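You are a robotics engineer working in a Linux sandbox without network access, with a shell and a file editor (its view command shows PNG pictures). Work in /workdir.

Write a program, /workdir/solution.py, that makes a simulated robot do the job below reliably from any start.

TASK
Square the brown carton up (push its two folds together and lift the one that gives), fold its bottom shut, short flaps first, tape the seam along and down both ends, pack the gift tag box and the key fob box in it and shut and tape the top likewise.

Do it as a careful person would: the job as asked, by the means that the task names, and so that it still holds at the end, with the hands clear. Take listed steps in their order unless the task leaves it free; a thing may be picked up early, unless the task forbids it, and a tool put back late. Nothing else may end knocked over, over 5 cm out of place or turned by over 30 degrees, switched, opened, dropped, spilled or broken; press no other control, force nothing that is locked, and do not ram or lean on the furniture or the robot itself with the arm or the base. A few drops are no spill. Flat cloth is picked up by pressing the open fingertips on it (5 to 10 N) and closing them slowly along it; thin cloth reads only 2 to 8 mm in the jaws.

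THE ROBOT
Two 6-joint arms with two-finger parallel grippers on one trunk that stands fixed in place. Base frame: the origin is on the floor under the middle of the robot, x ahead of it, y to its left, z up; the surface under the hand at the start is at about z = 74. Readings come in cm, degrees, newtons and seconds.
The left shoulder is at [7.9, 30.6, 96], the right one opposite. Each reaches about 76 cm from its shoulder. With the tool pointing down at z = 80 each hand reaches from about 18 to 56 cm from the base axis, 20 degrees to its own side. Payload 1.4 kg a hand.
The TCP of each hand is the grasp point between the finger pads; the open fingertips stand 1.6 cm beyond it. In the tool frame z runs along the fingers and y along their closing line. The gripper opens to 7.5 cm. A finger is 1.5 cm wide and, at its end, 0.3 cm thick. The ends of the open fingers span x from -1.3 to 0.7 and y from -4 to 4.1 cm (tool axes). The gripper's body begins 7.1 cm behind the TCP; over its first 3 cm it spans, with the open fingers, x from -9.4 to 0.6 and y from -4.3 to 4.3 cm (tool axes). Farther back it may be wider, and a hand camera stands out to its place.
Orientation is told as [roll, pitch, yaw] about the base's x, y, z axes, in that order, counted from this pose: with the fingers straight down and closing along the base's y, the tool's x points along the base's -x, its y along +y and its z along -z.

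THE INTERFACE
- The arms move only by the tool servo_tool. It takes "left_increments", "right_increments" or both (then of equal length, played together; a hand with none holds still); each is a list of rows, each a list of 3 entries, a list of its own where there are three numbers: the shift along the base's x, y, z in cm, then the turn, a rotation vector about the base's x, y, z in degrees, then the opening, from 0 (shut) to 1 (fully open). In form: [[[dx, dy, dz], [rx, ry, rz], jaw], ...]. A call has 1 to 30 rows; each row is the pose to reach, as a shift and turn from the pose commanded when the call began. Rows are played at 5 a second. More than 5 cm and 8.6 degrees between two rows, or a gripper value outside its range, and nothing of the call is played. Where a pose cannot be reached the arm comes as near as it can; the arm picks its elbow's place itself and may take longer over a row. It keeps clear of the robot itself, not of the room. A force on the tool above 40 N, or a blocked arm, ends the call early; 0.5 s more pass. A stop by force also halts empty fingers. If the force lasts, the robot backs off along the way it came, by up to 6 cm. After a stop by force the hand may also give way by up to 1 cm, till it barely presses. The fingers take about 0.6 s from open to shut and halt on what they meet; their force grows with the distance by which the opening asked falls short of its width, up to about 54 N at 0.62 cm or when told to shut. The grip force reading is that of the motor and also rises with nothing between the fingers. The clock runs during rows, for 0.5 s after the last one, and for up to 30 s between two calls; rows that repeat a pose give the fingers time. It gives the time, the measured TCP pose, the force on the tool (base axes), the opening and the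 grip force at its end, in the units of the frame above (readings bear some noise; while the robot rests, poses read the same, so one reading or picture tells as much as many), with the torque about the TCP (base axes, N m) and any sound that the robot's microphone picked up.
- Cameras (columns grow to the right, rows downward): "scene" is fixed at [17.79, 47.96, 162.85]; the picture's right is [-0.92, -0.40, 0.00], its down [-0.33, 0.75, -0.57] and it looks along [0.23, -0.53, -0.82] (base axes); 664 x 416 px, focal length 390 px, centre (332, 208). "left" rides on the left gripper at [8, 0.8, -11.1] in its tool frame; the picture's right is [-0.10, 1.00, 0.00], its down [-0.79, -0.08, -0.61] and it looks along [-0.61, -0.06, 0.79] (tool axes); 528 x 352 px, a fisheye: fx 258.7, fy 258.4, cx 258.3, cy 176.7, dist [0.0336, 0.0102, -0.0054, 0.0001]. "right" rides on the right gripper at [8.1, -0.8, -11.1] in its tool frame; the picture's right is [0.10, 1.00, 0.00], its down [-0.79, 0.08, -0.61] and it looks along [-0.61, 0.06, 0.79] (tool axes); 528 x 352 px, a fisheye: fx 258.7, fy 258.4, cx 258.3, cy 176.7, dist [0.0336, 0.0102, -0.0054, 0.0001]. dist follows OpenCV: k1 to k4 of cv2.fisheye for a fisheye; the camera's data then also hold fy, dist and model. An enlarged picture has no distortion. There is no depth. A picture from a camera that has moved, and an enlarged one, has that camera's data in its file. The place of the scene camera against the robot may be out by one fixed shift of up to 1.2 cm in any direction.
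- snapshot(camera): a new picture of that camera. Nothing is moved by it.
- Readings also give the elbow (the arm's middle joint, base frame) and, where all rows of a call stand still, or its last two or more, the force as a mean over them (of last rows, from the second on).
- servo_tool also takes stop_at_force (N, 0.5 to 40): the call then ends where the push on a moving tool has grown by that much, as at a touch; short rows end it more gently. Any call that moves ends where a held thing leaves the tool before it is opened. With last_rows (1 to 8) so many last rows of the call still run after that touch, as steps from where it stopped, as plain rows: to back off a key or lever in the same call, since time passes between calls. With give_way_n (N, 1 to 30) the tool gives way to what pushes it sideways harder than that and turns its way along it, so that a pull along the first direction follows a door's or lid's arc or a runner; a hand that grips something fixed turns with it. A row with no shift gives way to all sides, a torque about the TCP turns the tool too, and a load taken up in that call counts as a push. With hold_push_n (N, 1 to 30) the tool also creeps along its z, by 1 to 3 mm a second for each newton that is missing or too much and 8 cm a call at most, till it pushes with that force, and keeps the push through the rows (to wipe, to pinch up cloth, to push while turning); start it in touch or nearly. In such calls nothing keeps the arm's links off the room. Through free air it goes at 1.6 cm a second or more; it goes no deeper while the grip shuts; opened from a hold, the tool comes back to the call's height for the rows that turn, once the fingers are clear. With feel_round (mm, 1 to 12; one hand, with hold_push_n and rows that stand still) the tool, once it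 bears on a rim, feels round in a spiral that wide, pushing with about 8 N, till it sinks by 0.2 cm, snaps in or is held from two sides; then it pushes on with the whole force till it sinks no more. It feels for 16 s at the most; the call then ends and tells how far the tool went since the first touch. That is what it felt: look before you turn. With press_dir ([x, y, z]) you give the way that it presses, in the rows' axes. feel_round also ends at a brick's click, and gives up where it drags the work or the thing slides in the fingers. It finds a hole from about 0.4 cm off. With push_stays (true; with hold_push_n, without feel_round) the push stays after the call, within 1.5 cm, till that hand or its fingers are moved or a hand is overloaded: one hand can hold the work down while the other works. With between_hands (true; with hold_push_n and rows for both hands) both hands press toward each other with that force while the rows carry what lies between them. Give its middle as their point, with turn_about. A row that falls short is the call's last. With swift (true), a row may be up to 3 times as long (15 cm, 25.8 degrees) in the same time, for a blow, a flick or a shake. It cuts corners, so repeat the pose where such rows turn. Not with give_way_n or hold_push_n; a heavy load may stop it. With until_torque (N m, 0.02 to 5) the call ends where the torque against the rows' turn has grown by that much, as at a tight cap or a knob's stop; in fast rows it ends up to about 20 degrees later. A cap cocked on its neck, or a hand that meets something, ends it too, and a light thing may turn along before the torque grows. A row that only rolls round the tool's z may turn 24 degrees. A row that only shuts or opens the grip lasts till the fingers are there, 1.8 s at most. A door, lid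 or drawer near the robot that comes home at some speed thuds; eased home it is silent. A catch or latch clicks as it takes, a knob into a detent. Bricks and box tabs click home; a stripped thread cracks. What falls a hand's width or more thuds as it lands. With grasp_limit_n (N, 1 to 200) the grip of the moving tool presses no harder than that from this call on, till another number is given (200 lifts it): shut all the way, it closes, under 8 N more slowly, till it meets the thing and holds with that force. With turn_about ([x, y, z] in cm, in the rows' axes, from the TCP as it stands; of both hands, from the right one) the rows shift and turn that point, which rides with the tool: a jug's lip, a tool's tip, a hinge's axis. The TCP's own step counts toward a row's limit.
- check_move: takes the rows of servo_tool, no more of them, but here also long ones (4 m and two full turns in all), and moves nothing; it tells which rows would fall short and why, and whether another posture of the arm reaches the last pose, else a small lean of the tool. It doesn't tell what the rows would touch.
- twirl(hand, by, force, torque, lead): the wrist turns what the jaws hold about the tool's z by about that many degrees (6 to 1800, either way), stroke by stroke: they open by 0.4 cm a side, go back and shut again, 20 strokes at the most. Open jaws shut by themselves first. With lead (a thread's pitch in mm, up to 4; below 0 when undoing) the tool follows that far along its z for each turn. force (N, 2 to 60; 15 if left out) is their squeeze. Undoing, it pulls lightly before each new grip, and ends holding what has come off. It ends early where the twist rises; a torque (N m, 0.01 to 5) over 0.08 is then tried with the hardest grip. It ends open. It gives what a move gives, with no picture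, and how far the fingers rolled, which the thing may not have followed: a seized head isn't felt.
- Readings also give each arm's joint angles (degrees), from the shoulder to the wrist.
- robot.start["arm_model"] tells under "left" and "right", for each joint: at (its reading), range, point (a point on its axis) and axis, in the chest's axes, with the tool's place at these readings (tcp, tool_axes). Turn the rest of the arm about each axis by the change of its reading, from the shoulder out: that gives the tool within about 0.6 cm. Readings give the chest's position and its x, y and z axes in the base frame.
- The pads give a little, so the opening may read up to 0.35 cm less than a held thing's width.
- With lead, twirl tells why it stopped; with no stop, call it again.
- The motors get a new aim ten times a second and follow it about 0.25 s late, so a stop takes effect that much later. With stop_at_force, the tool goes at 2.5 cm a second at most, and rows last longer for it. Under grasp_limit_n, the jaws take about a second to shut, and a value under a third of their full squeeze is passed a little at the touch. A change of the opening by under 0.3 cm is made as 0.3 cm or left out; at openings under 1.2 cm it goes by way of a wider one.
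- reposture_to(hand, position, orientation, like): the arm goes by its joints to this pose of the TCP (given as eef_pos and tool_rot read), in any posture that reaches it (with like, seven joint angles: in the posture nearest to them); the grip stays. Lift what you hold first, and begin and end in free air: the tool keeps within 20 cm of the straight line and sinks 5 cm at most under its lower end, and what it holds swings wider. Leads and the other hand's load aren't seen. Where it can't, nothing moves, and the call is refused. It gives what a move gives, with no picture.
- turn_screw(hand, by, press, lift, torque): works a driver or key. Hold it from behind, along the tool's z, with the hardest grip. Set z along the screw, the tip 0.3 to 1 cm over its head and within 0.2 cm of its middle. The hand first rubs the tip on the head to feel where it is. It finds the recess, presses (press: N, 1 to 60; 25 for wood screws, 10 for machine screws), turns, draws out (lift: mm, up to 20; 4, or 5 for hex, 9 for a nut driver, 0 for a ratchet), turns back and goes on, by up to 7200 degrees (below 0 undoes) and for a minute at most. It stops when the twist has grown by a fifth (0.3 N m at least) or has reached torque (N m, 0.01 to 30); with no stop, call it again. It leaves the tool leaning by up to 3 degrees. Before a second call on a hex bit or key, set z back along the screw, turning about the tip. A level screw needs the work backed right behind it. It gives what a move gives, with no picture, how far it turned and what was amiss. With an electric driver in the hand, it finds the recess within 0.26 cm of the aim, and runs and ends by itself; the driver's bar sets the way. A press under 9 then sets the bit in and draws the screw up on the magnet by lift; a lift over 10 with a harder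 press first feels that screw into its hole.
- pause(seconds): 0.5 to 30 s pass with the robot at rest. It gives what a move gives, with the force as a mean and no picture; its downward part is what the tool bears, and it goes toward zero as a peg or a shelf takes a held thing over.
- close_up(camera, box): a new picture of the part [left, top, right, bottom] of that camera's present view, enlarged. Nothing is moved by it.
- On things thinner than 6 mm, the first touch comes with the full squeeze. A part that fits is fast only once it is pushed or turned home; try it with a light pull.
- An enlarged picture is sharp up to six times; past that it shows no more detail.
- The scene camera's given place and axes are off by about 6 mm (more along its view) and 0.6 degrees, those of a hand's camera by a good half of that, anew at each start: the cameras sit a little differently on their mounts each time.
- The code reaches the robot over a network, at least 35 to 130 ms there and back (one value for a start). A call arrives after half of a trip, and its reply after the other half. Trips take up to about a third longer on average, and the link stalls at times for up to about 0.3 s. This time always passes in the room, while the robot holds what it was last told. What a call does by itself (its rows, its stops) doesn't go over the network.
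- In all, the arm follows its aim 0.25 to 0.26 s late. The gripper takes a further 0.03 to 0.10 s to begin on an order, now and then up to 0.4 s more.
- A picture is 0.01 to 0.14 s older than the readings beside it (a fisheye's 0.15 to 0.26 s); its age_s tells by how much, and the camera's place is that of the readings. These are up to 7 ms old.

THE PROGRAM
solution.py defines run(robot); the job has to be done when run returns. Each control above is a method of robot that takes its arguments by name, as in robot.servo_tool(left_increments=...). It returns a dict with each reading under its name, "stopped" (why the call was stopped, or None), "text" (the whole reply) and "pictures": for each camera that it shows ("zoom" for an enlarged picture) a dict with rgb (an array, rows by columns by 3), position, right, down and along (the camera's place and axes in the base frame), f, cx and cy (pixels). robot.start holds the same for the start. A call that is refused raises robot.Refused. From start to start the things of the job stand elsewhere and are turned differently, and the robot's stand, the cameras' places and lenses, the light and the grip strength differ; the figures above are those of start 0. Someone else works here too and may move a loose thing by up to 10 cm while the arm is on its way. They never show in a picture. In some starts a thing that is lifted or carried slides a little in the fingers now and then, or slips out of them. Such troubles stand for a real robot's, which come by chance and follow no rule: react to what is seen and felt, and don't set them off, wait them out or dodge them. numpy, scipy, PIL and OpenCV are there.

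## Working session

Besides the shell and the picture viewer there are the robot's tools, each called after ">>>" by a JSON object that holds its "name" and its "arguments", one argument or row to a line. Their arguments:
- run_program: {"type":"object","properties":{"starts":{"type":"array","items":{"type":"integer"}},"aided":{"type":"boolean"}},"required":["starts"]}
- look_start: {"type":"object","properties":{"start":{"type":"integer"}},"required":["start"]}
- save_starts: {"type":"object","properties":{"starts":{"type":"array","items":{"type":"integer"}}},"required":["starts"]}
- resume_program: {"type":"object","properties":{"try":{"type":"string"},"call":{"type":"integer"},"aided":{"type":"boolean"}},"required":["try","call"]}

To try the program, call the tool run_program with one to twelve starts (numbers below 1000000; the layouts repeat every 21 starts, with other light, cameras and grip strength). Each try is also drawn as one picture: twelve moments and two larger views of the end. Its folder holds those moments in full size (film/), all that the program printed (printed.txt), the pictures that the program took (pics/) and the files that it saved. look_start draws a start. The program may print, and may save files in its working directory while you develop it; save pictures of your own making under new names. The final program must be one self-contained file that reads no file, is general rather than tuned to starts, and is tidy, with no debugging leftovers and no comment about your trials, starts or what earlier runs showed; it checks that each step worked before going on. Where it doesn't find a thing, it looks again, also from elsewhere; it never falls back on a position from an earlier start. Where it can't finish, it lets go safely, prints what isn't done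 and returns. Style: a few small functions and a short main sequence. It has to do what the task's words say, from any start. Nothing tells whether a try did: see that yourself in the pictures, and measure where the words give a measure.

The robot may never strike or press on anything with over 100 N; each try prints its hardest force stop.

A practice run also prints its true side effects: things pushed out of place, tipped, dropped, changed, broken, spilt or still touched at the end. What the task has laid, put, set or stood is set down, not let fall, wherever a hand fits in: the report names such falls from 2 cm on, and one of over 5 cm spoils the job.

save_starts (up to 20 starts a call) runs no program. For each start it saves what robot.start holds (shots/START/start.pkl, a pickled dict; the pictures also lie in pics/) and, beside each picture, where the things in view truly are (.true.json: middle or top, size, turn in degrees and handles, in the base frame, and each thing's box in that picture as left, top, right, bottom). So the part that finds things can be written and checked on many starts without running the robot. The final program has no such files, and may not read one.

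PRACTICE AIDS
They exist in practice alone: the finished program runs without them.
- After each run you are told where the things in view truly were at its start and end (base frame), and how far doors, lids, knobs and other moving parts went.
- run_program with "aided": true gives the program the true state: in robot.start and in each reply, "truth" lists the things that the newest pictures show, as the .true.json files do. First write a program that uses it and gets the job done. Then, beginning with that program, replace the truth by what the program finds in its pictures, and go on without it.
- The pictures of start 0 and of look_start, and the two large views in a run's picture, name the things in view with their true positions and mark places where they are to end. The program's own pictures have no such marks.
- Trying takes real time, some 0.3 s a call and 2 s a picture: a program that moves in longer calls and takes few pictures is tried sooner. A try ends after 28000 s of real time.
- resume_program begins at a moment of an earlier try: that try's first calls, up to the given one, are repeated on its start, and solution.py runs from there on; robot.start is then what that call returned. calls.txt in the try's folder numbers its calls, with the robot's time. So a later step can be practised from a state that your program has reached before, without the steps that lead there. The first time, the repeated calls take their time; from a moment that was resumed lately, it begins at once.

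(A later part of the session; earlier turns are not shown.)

```bash
cd /workdir; ls; ls exp src
```

```text
dry.py
exp
fit2.py
fit3.py
fitcam.py
last.sh
mk.sh
mont.py
pic.py
pics
pr.sh
runs
shots
solution.py
src
start0
td.py
tmp
exp:
e1.py
e10.py
e11.py
e12.py
e13.py
e14.py
e15.py
e16.py
e17.py
e18.py
e19.py
e2.py
e20.py
e21.py
e22.py
e23.py
e24.py
e25.py
e26.py
e27.py
e28.py
e29.py
e3.py
e30.py
e31.py
e32.py
e33.py
e34.py
e35.py
e36.py
e37.py
e38.py
e39.py
e4.py
e40.py
e41.py
e42.py
e43.py
e44.py
e45.py
e46.py
e47.py
e5.py
e6.py
e7.py
e8.py
e9.py

src:
dev.py
geo.py
kin.py
more.py
```

```bash
cd /workdir; cat src/kin.py src/dev.py src/more.py
```

```text
import numpy as np
import cv2
from scipy.spatial.transform import Rotation as Rot
np.set_printoptions(precision=2, suppress=True, linewidth=160)

DOWN = np.diag([-1.0, 1.0, -1.0])
X, Y, Z = np.eye(3)


def vec(*a):
    return np.array(a, float)


def unit(v):
    return np.asarray(v, float) / np.linalg.norm(v)


def rot(axis, deg):
    return Rot.from_rotvec(unit(axis) * np.radians(deg)).as_matrix()


def rotvec(R):
    return Rot.from_matrix(R).as_rotvec(degrees=True)


def from_rotvec(v):
    return Rot.from_rotvec(v, degrees=True).as_matrix()


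def from_rpy(rpy):
    return Rot.from_euler("xyz", rpy, degrees=True).as_matrix() @ DOWN


def to_rpy(R):
    return Rot.from_matrix(R @ DOWN.T).as_euler("xyz", degrees=True)


def tool_axes(z, x=None, y=None):
    z = unit(z)
    if x is None:
        x = np.cross(y, z)
    x = unit(x - z * (z @ x))
    return np.column_stack([x, np.cross(z, x), z])


LIMITS = np.array([[-148, 148], [-88, 118], [2, 175], [-88, 88], [-88, 88], [-118, 118]], float)


def base_of(hand):
    return vec(6, 30 if hand == "left" else -30, 96)


def joints_of(hand, reading):
    a = reading
    s = -1 if hand == "left" else 1
    return vec(s * a[0], a[1], a[3], a[4], s * (a[5] - 90), s * a[6])


def reading_of(hand, q):
    s = -1 if hand == "left" else 1
    return [s * q[0], q[1], 0.0, q[2], q[3], 90 + s * q[4], s * q[5]]


def fk(hand, q):
    R = rot(Z, q[0]); p = base_of(hand) + R @ vec(2, 0, 0); pts = [p]
    R = R @ rot(Y, q[1]); p = p + R @ vec(0, 0, 26.4); pts.append(p)
    R = R @ rot(Y, q[2] - 90); p = p + R @ vec(24.5, 0, 6); pts.append(p)
    R = R @ rot(Y, q[3]); p = p + R @ vec(7.4, 0, 0); pts.append(p)
    R = R @ rot(Z, -q[4]) @ rot(X, q[5]) @ np.array([[0, 0, 1], [0, 1, 0], [-1, 0, 0.]])
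    p = p + R @ vec(4.4, 0, 16.63); pts.append(p)
    return p, R, np.array(pts)


def ik(hand, p, R):
    """Joint angles for a tool pose, or None when it is out of the arm's length."""
    w = p - R @ vec(4.4, 0, 16.63) - base_of(hand)
    q1 = np.degrees(np.arctan2(w[1], w[0]))
    A = rot(Z, -q1)
    z, w = A @ R[:, 2], A @ w
    q5 = -np.degrees(np.arcsin(np.clip(z[1], -1, 1)))
    pitch = np.degrees(np.arctan2(-z[2], z[0]))
    B = rot(Y, pitch) @ rot(Z, -q5)
    y = B.T @ A @ R[:, 1]
    q6 = np.degrees(np.arctan2(y[2], y[1]))
    j = w - rot(Y, pitch) @ vec(7.4, 0, 0) - vec(2, 0, 0)
    d, a, b = np.hypot(j[0], j[2]), 26.4, np.hypot(24.5, 6)
    if not abs(a - b) < d < a + b:
        return None
    q2 = np.degrees(np.arctan2(j[0], j[2]) - np.arccos((a * a + d * d - b * b) / (2 * a * d)))
    q3 = np.degrees(np.pi - np.arccos((a * a + b * b - d * d) / (2 * a * b)) + np.arctan2(6, 24.5))
    q4 = (pitch - q2 - q3 + 90 + 180) % 360 - 180
    return vec(q1, q2, q3, q4, q5, q6)


def margin(hand, p, R):
    q = ik(hand, p, R)
    if q is None:
        return -99.0
    return float(min((q - LIMITS[:, 0]).min(), (LIMITS[:, 1] - q).min(), q[2] - 13.8 - 10))


def project(cam, pts):
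    d = np.asarray(pts, float) - cam["position"]
    x, y, z = d @ cam["right"], d @ cam["down"], d @ cam["along"]
    if cam.get("model") == "fisheye":
        r = np.hypot(x, y) + 1e-9
        t = np.arctan2(r, z)
        k = cam["dist"]
        s = t * (1 + t**2 * (k[0] + t**2 * (k[1] + t**2 * (k[2] + t**2 * k[3])))) / r
    else:
        s = 1 / np.maximum(z, 1e-3)
    return np.stack([cam["cx"] + cam["f"] * x * s, cam["cy"] + cam.get("fy", cam["f"]) * y * s], -1)


def rays(cam, px):
    px = np.asarray(px, float)
    x, y = (px[..., 0] - cam["cx"]) / cam["f"], (px[..., 1] - cam["cy"]) / cam.get("fy", cam["f"])
    z = np.ones_like(x)
    if cam.get("model") == "fisheye":
        r = np.hypot(x, y) + 1e-9
        k, t = cam["dist"], r
        for _ in range(8):
            t = r / (1 + t**2 * (k[0] + t**2 * (k[1] + t**2 * (k[2] + t**2 * k[3]))))
        x, y, z = x * np.sin(t) / r, y * np.sin(t) / r, np.cos(t)
    d = x[..., None] * cam["right"] + y[..., None] * cam["down"] + z[..., None] * cam["along"]
    return d / np.linalg.norm(d, axis=-1, keepdims=True)


def on_plane(cam, px, height):
    d = rays(cam, px)
    return cam["position"] + d * ((height - cam["position"][2]) / d[..., 2])[..., None]


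class Dev:
    def __init__(self, robot):
        self.robot = robot
        self.n = 0
        self.take(robot.start)
        self.cmd = {h: (self.p[h].copy(), self.R[h].copy()) for h in ("left", "right")}
        self.jaw = {h: (1.0 if self.r[h + "_finger_gap"] > 7.3 else 0.0) for h in ("left", "right")}
        self.mem = {}
        self.log = {}
        if "STATE" in globals():
            self.n = STATE["n"]
            self.cmd = {h: (np.array(v[0]), np.array(v[1])) for h, v in STATE["cmd"].items()}
            self.jaw = STATE["jaw"]
            self.mem = STATE["mem"]
            self.truth = {**STATE["truth"], **getattr(self, "truth", {})}

    def save(self):
        import json
        self.log[self.n] = json.loads(json.dumps({"n": self.n, "cmd": self.cmd, "jaw": self.jaw, "mem": self.mem, "truth": getattr(self, "truth", {}),
              "p": self.p, "R": self.R}, default=lambda a: a.tolist()))
        json.dump(self.log, open("state.json", "w"))

    def take(self, r):
        if "left_eef_pos" in r:
            self.r = r
            self.p = {h: np.array(r[h + "_eef_pos"], float) for h in ("left", "right")}
            self.R = {h: from_rpy(r[h + "_tool_rot"]) for h in ("left", "right")}
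        if r.get("truth"):
            self.seen = {t["name"]: t for t in r["truth"]}
            self.truth = {**getattr(self, "truth", {}), **self.seen}
        return r

    def call(self, name, **kw):
        self.n += 1
        r = self.take(getattr(self.robot, name)(**kw))
        self.save()
        return r

    def show(self, tag, hands=("left", "right")):
        for h in hands:
            r = self.r
            print(f"[{self.n}] {tag} {h[0]} p", self.p[h], "rpy", to_rpy(self.R[h]), "err", self.p[h] - self.cmd[h][0], rotvec(self.R[h] @ self.cmd[h][1].T).round(1),
                  "F", r[h + "_force"], "T", r[h + "_ft_torque"], "gap", r[h + "_finger_gap"], r[h + "_grip_force"], r["stopped"] or "")

    def path(self, ways, step=2.0, turn=6.0, tag=None, hold=0, **kw):
        """ways: {hand: [(p, R, jaw), ...]}; all lists equally long."""
        hands = list(ways)
        rows = {h: [] for h in hands}
        cur = {h: (*self.cmd[h], self.jaw[h]) for h in hands}
        for k in range(len(ways[hands[0]])):
            nxt = {}
            for h in hands:
                w = list(ways[h][k]) + [None] * 2
                nxt[h] = tuple(cur[h][i] if w[i] is None else w[i] for i in range(3))
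            n = max(max(np.linalg.norm(nxt[h][0] - cur[h][0]) / step, np.linalg.norm(rotvec(nxt[h][1] @ cur[h][1].T)) / turn) for h in hands)
            n = max(1, int(np.ceil(n - 1e-6)))
            for h in hands:
                w = rotvec(nxt[h][1] @ cur[h][1].T)
                for i in range(1, n + 1):
                    rows[h].append((cur[h][0] + (nxt[h][0] - cur[h][0]) * i / n, from_rotvec(w * i / n) @ cur[h][1], nxt[h][2]))
            cur = nxt
        for h in hands:
            rows[h] += [rows[h][-1]] * hold
        r = None
        while rows[hands[0]]:
            args = {}
            m = 0
            while m < min(30, len(rows[hands[0]])) and all(np.linalg.norm(rotvec(rows[h][m][1] @ self.cmd[h][1].T)) < 170 for h in hands):
                m += 1
            for h in hands:
                p0, R0 = self.cmd[h]
                part, rows[h] = rows[h][:m], rows[h][m:]
                args[h + "_increments"] = [[(p - p0).tolist(), rotvec(R @ R0.T).tolist(), float(j)] for p, R, j in part]
                self.cmd[h], self.jaw[h] = (part[-1][0].copy(), part[-1][1].copy()), part[-1][2]
            r = self.call("servo_tool", **args, **kw)
            if "short" in r["text"].split("truth")[0]:
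                print("SHORT", self.n, [l for l in r["text"].split("\n") if "short" in l][:2])
                raise SystemExit
            if r["stopped"]:
                for h in hands:
                    self.cmd[h] = (self.p[h].copy(), self.R[h].copy())
                self.save()
                break
        if tag:
            self.show(tag, hands)
        return r

    def go(self, h, p=None, R=None, jaw=None, **kw):
        return self.path({h: [(None if p is None else np.array(p, float), R, jaw)]}, **kw)

    def rel(self, h, d, w=None, jaw=None, **kw):
        return self.go(h, self.cmd[h][0] + np.array(d, float), None if w is None else from_rotvec(w) @ self.cmd[h][1], jaw, **kw)

    def snap(self, cam="scene"):
        return self.call("snapshot", camera=cam)["pictures"][cam]

    def zoom(self, cam, box):
        return self.call("close_up", camera=cam, box=[int(b) for b in box])["pictures"]["zoom"]

    def zoom_at(self, pts, cam, name="scene", pad=5):
        px = project(cam, np.array(pts, float))
        lo, hi = px.min(0) - pad, px.max(0) + pad
        H, W = cam["rgb"].shape[:2]
        return self.zoom(name, [max(0, lo[0]), max(0, lo[1]), min(W, hi[0]), min(H, hi[1])])

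    def tell(self, *keys):
        for n, t in self.seen.items():
            if not keys or any(k in n for k in keys):
                print("     ", n.replace("brown carton", "C"), {k: v for k, v in t.items() if k in ("centre", "top", "yaw", "tilt", "now", "pivot", "axis", "handles", "foot_top_z") or k not in ("name", "size", "moves", "shut_open", "box")})


def cube(c, r):
    r = np.ones(3) * r
    return [np.array(c) + r * vec(a, b, d) for a in (-1, 1) for b in (-1, 1) for d in (-1, 1)]


def aim(az, tilt, roll=0.0):
    """Tool tilted from straight down toward azimuth az, then rolled about its own z."""
    return rot(Z, az) @ rot(Y, -tilt) @ DOWN @ rot(Z, roll)


def tcp_for(tip, R):
    return np.array(tip, float) - R @ vec(-0.3, 0, 1.6)


def angles(d):
    return {"".join(w[0] for w in n.split()[2:]).upper(): t["now"] for n, t in sorted(d.seen.items()) if "now" in t}


CAL = {6: {"right": [0.07, -0.53, 0.57, -1.58, 0.18, 1.87], "left": [-0.1, 0.6, 0.2, 1.0, -2.2, -0.9]},
       13: {"right": [-0.7, 0.2, -0.14, 0.4, -1.25, 0.8], "left": [1.4, 1.3, -0.46, 1.7, 2.35, 1.3]}}
SID = 6


def to_read(h, p, R):
    q = ik(h, np.array(p, float), R)
    assert q is not None, ("unreachable", h, p, to_rpy(R))
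    assert margin(h, np.array(p, float), R) > 0, ("limit", h, p, q)
    return fk(h, q - CAL[SID][h])[:2]


def to_true(h, p, R):
    return fk(h, ik(h, np.array(p, float), R) + CAL[SID][h])[:2]


def tgo(d, h, p, R, jaw=None, **kw):
    return d.go(h, *to_read(h, p, R), jaw, **kw)


def tpath(d, ways, **kw):
    return d.path({h: [(*to_read(h, w[0], w[1]), w[2] if len(w) > 2 else None) for w in ws] for h, ws in ways.items()}, **kw)


def touch(d, h, direction=-Z, depth=3.0, step=0.4, lag=0.45):
    for k in range(int(depth / step)):
        d.rel(h, np.array(direction) * step, step=0.2)
        e = (d.cmd[h][0] - d.p[h]) @ direction
        if e > lag:
            break
    return d.p[h].copy()


def look_pose(target, az, elev, dist, h="left"):
    """Tool pose whose camera looks at target from that direction."""
    along = rot(Z, az) @ rot(Y, elev) @ X
    R = aim(az, 90 - elev - 37.6)
    return np.array(target, float) - along * dist - R @ vec(8, 0, -11.1), R


ROLLER = vec(23.55, -3.35, 0)


def gun_axes(u, alpha):
    a = np.radians(alpha)
    xg, yg = -np.cos(a) * u - np.sin(a) * Z, -np.sin(a) * u + np.cos(a) * Z
    return np.column_stack([xg, yg, np.cross(xg, yg)])


def gun_tool(roller, G, grasp):
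    gp, gR = grasp
    return np.array(roller, float) + G @ (np.array(gp) - ROLLER), G @ np.array(gR)


def qerr(d, h):
    return ik(h, *d.cmd[h]) - ik(h, d.p[h], d.R[h])


def jac(h, q, point):
    p, R, P = fk(h, q)
    a = rot(Z, q[0]) @ Y
    a5 = -(rot(Z, q[0]) @ rot(Y, q[1] + q[2] - 90 + q[3]) @ Z)
    axes = [Z, a, a, a, a5, R[:, 2]]
    org = [base_of(h), P[0], P[1], P[2], P[3], P[3]]
    return np.array([np.cross(x, point - o) for x, o in zip(axes, org)]) / 100, np.array(axes)


K = vec(80, 80, 80, 10, 10, 10)
GUN_COM, GUN_W = vec(11, 1.2, 0), 4.3


def loaded(h, p, R, loads):
    """Command pose such that the hand sits at true p, R under the loads [(point, force)]."""
    q = ik(h, np.array(p, float), R)
    assert q is not None, ("unreachable", h, p, to_rpy(R))
    tau = sum(jac(h, q, pt)[0] @ np.array(f, float) for pt, f in loads)
    qc = q - CAL[SID][h] - np.degrees(tau / K)
    assert np.all(qc > LIMITS[:, 0]) and np.all(qc < LIMITS[:, 1]), ("limit", qc)
    return fk(h, qc)[:2]


def gun_cmd(d, roller, G, push=(0, 0, 0)):
    p, R = gun_tool(roller, G, d.mem["grasp"])
    roller = np.array(roller, float)
    return loaded("right", p, R, [(roller + G @ (GUN_COM - ROLLER), -Z * GUN_W), (roller, -np.array(push, float))])


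def gun_now(d):
    gp, gR = map(np.array, d.mem["grasp"])
    p, R = to_true("right", d.p["right"], d.R["right"])
    G = R @ gR.T
    roller = p + G @ (ROLLER - gp)
    q = ik("right", p, R)
    tau = -np.radians(qerr(d, "right")) * K - jac("right", q, roller + G @ (GUN_COM - ROLLER))[0] @ (-Z * GUN_W)
    W = 1 / vec(.5, .6, .5, .08, .08, .06)
    F = np.linalg.lstsq(jac("right", q, roller)[0] * W[:, None], tau * W, rcond=None)[0]
    return roller, G, F


def gun_show(d, tag):
    roller, G, F = gun_now(d)
    print(f"[{d.n}] {tag} roller", roller.round(1), "alpha", round(np.degrees(np.arctan2(-G[2, 0], G[2, 1])), 1), "axis", G[:, 2].round(2), "Fext", F.round(1), d.r["right_finger_gap"], d.r["stopped"] or "",
          [l for l in d.r["text"].split("\n") if "sound" in l or "hear" in l] or "")


TIP = vec(-0.3, 0, 1.6)


OFF = {"left": TIP, "right": TIP}


def tip_cmd(h, tip, R, push=(0, 0, 0), jaw=None):
    return (*loaded(h, np.array(tip, float) - R @ OFF[h], R, [(np.array(tip, float), -np.array(push, float))]), jaw)


def tip_now(d, h):
    p, R = to_true(h, d.p[h], d.R[h])
    tip = p + R @ OFF[h]
    q = ik(h, p, R)
    W = 1 / vec(.5, .6, .5, .08, .08, .06)
    F = np.linalg.lstsq(jac(h, q, tip)[0] * W[:, None], -np.radians(qerr(d, h)) * K * W, rcond=None)[0]
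    return tip, R, F


def tips(d, tag, hands=("left", "right")):
    print(f"[{d.n}] {tag}", *[f"{h[0]} {tip_now(d, h)[0].round(1)} F {tip_now(d, h)[2].round(0)}" for h in hands], d.r["stopped"] or "", "".join(l for l in d.r["text"].split("\n") if "sound" in l or "hear" in l))


def scene_of(d):
    sc = {k: np.array(v) for k, v in d.mem["sc"].items()}; sc["rgb"] = np.zeros((416, 664, 3))
    return sc


def body(d):
    t = d.truth["brown carton"]
    return {k: t[k] for k in ("centre", "yaw", "tilt")}



def settle(d, goals, n=4, tol=0.04):
    """goals: {hand: (tip, R)}; nudges the command until the measured tip is there."""
    off = {h: np.zeros(3) for h in goals}
    for k in range(n):
        d.path({h: [tip_cmd(h, g[0] + off[h], g[1])] for h, g in goals.items()}, step=0.5, hold=1)
        e = {h: g[0] - tip_now(d, h)[0] for h, g in goals.items()}
        if max(abs(x[2]) for x in e.values()) < tol: break
        for h in goals: off[h] += e[h] * 0.9
    return off


def glide(d, goals, **kw):
    """Joint-space move to the command poses {hand: (p, R, jaw)}."""
    ways = {}
    for h, g in goals.items():
        q0, q1 = ik(h, *d.cmd[h]), ik(h, g[0], g[1])
        ways[h] = [(*fk(h, q0 + (q1 - q0) * t)[:2], g[2] if len(g) > 2 else None) for t in np.linspace(0, 1, 7)[1:]]
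    return d.path(ways, **{"step": 3, "turn": 8, **kw})
```

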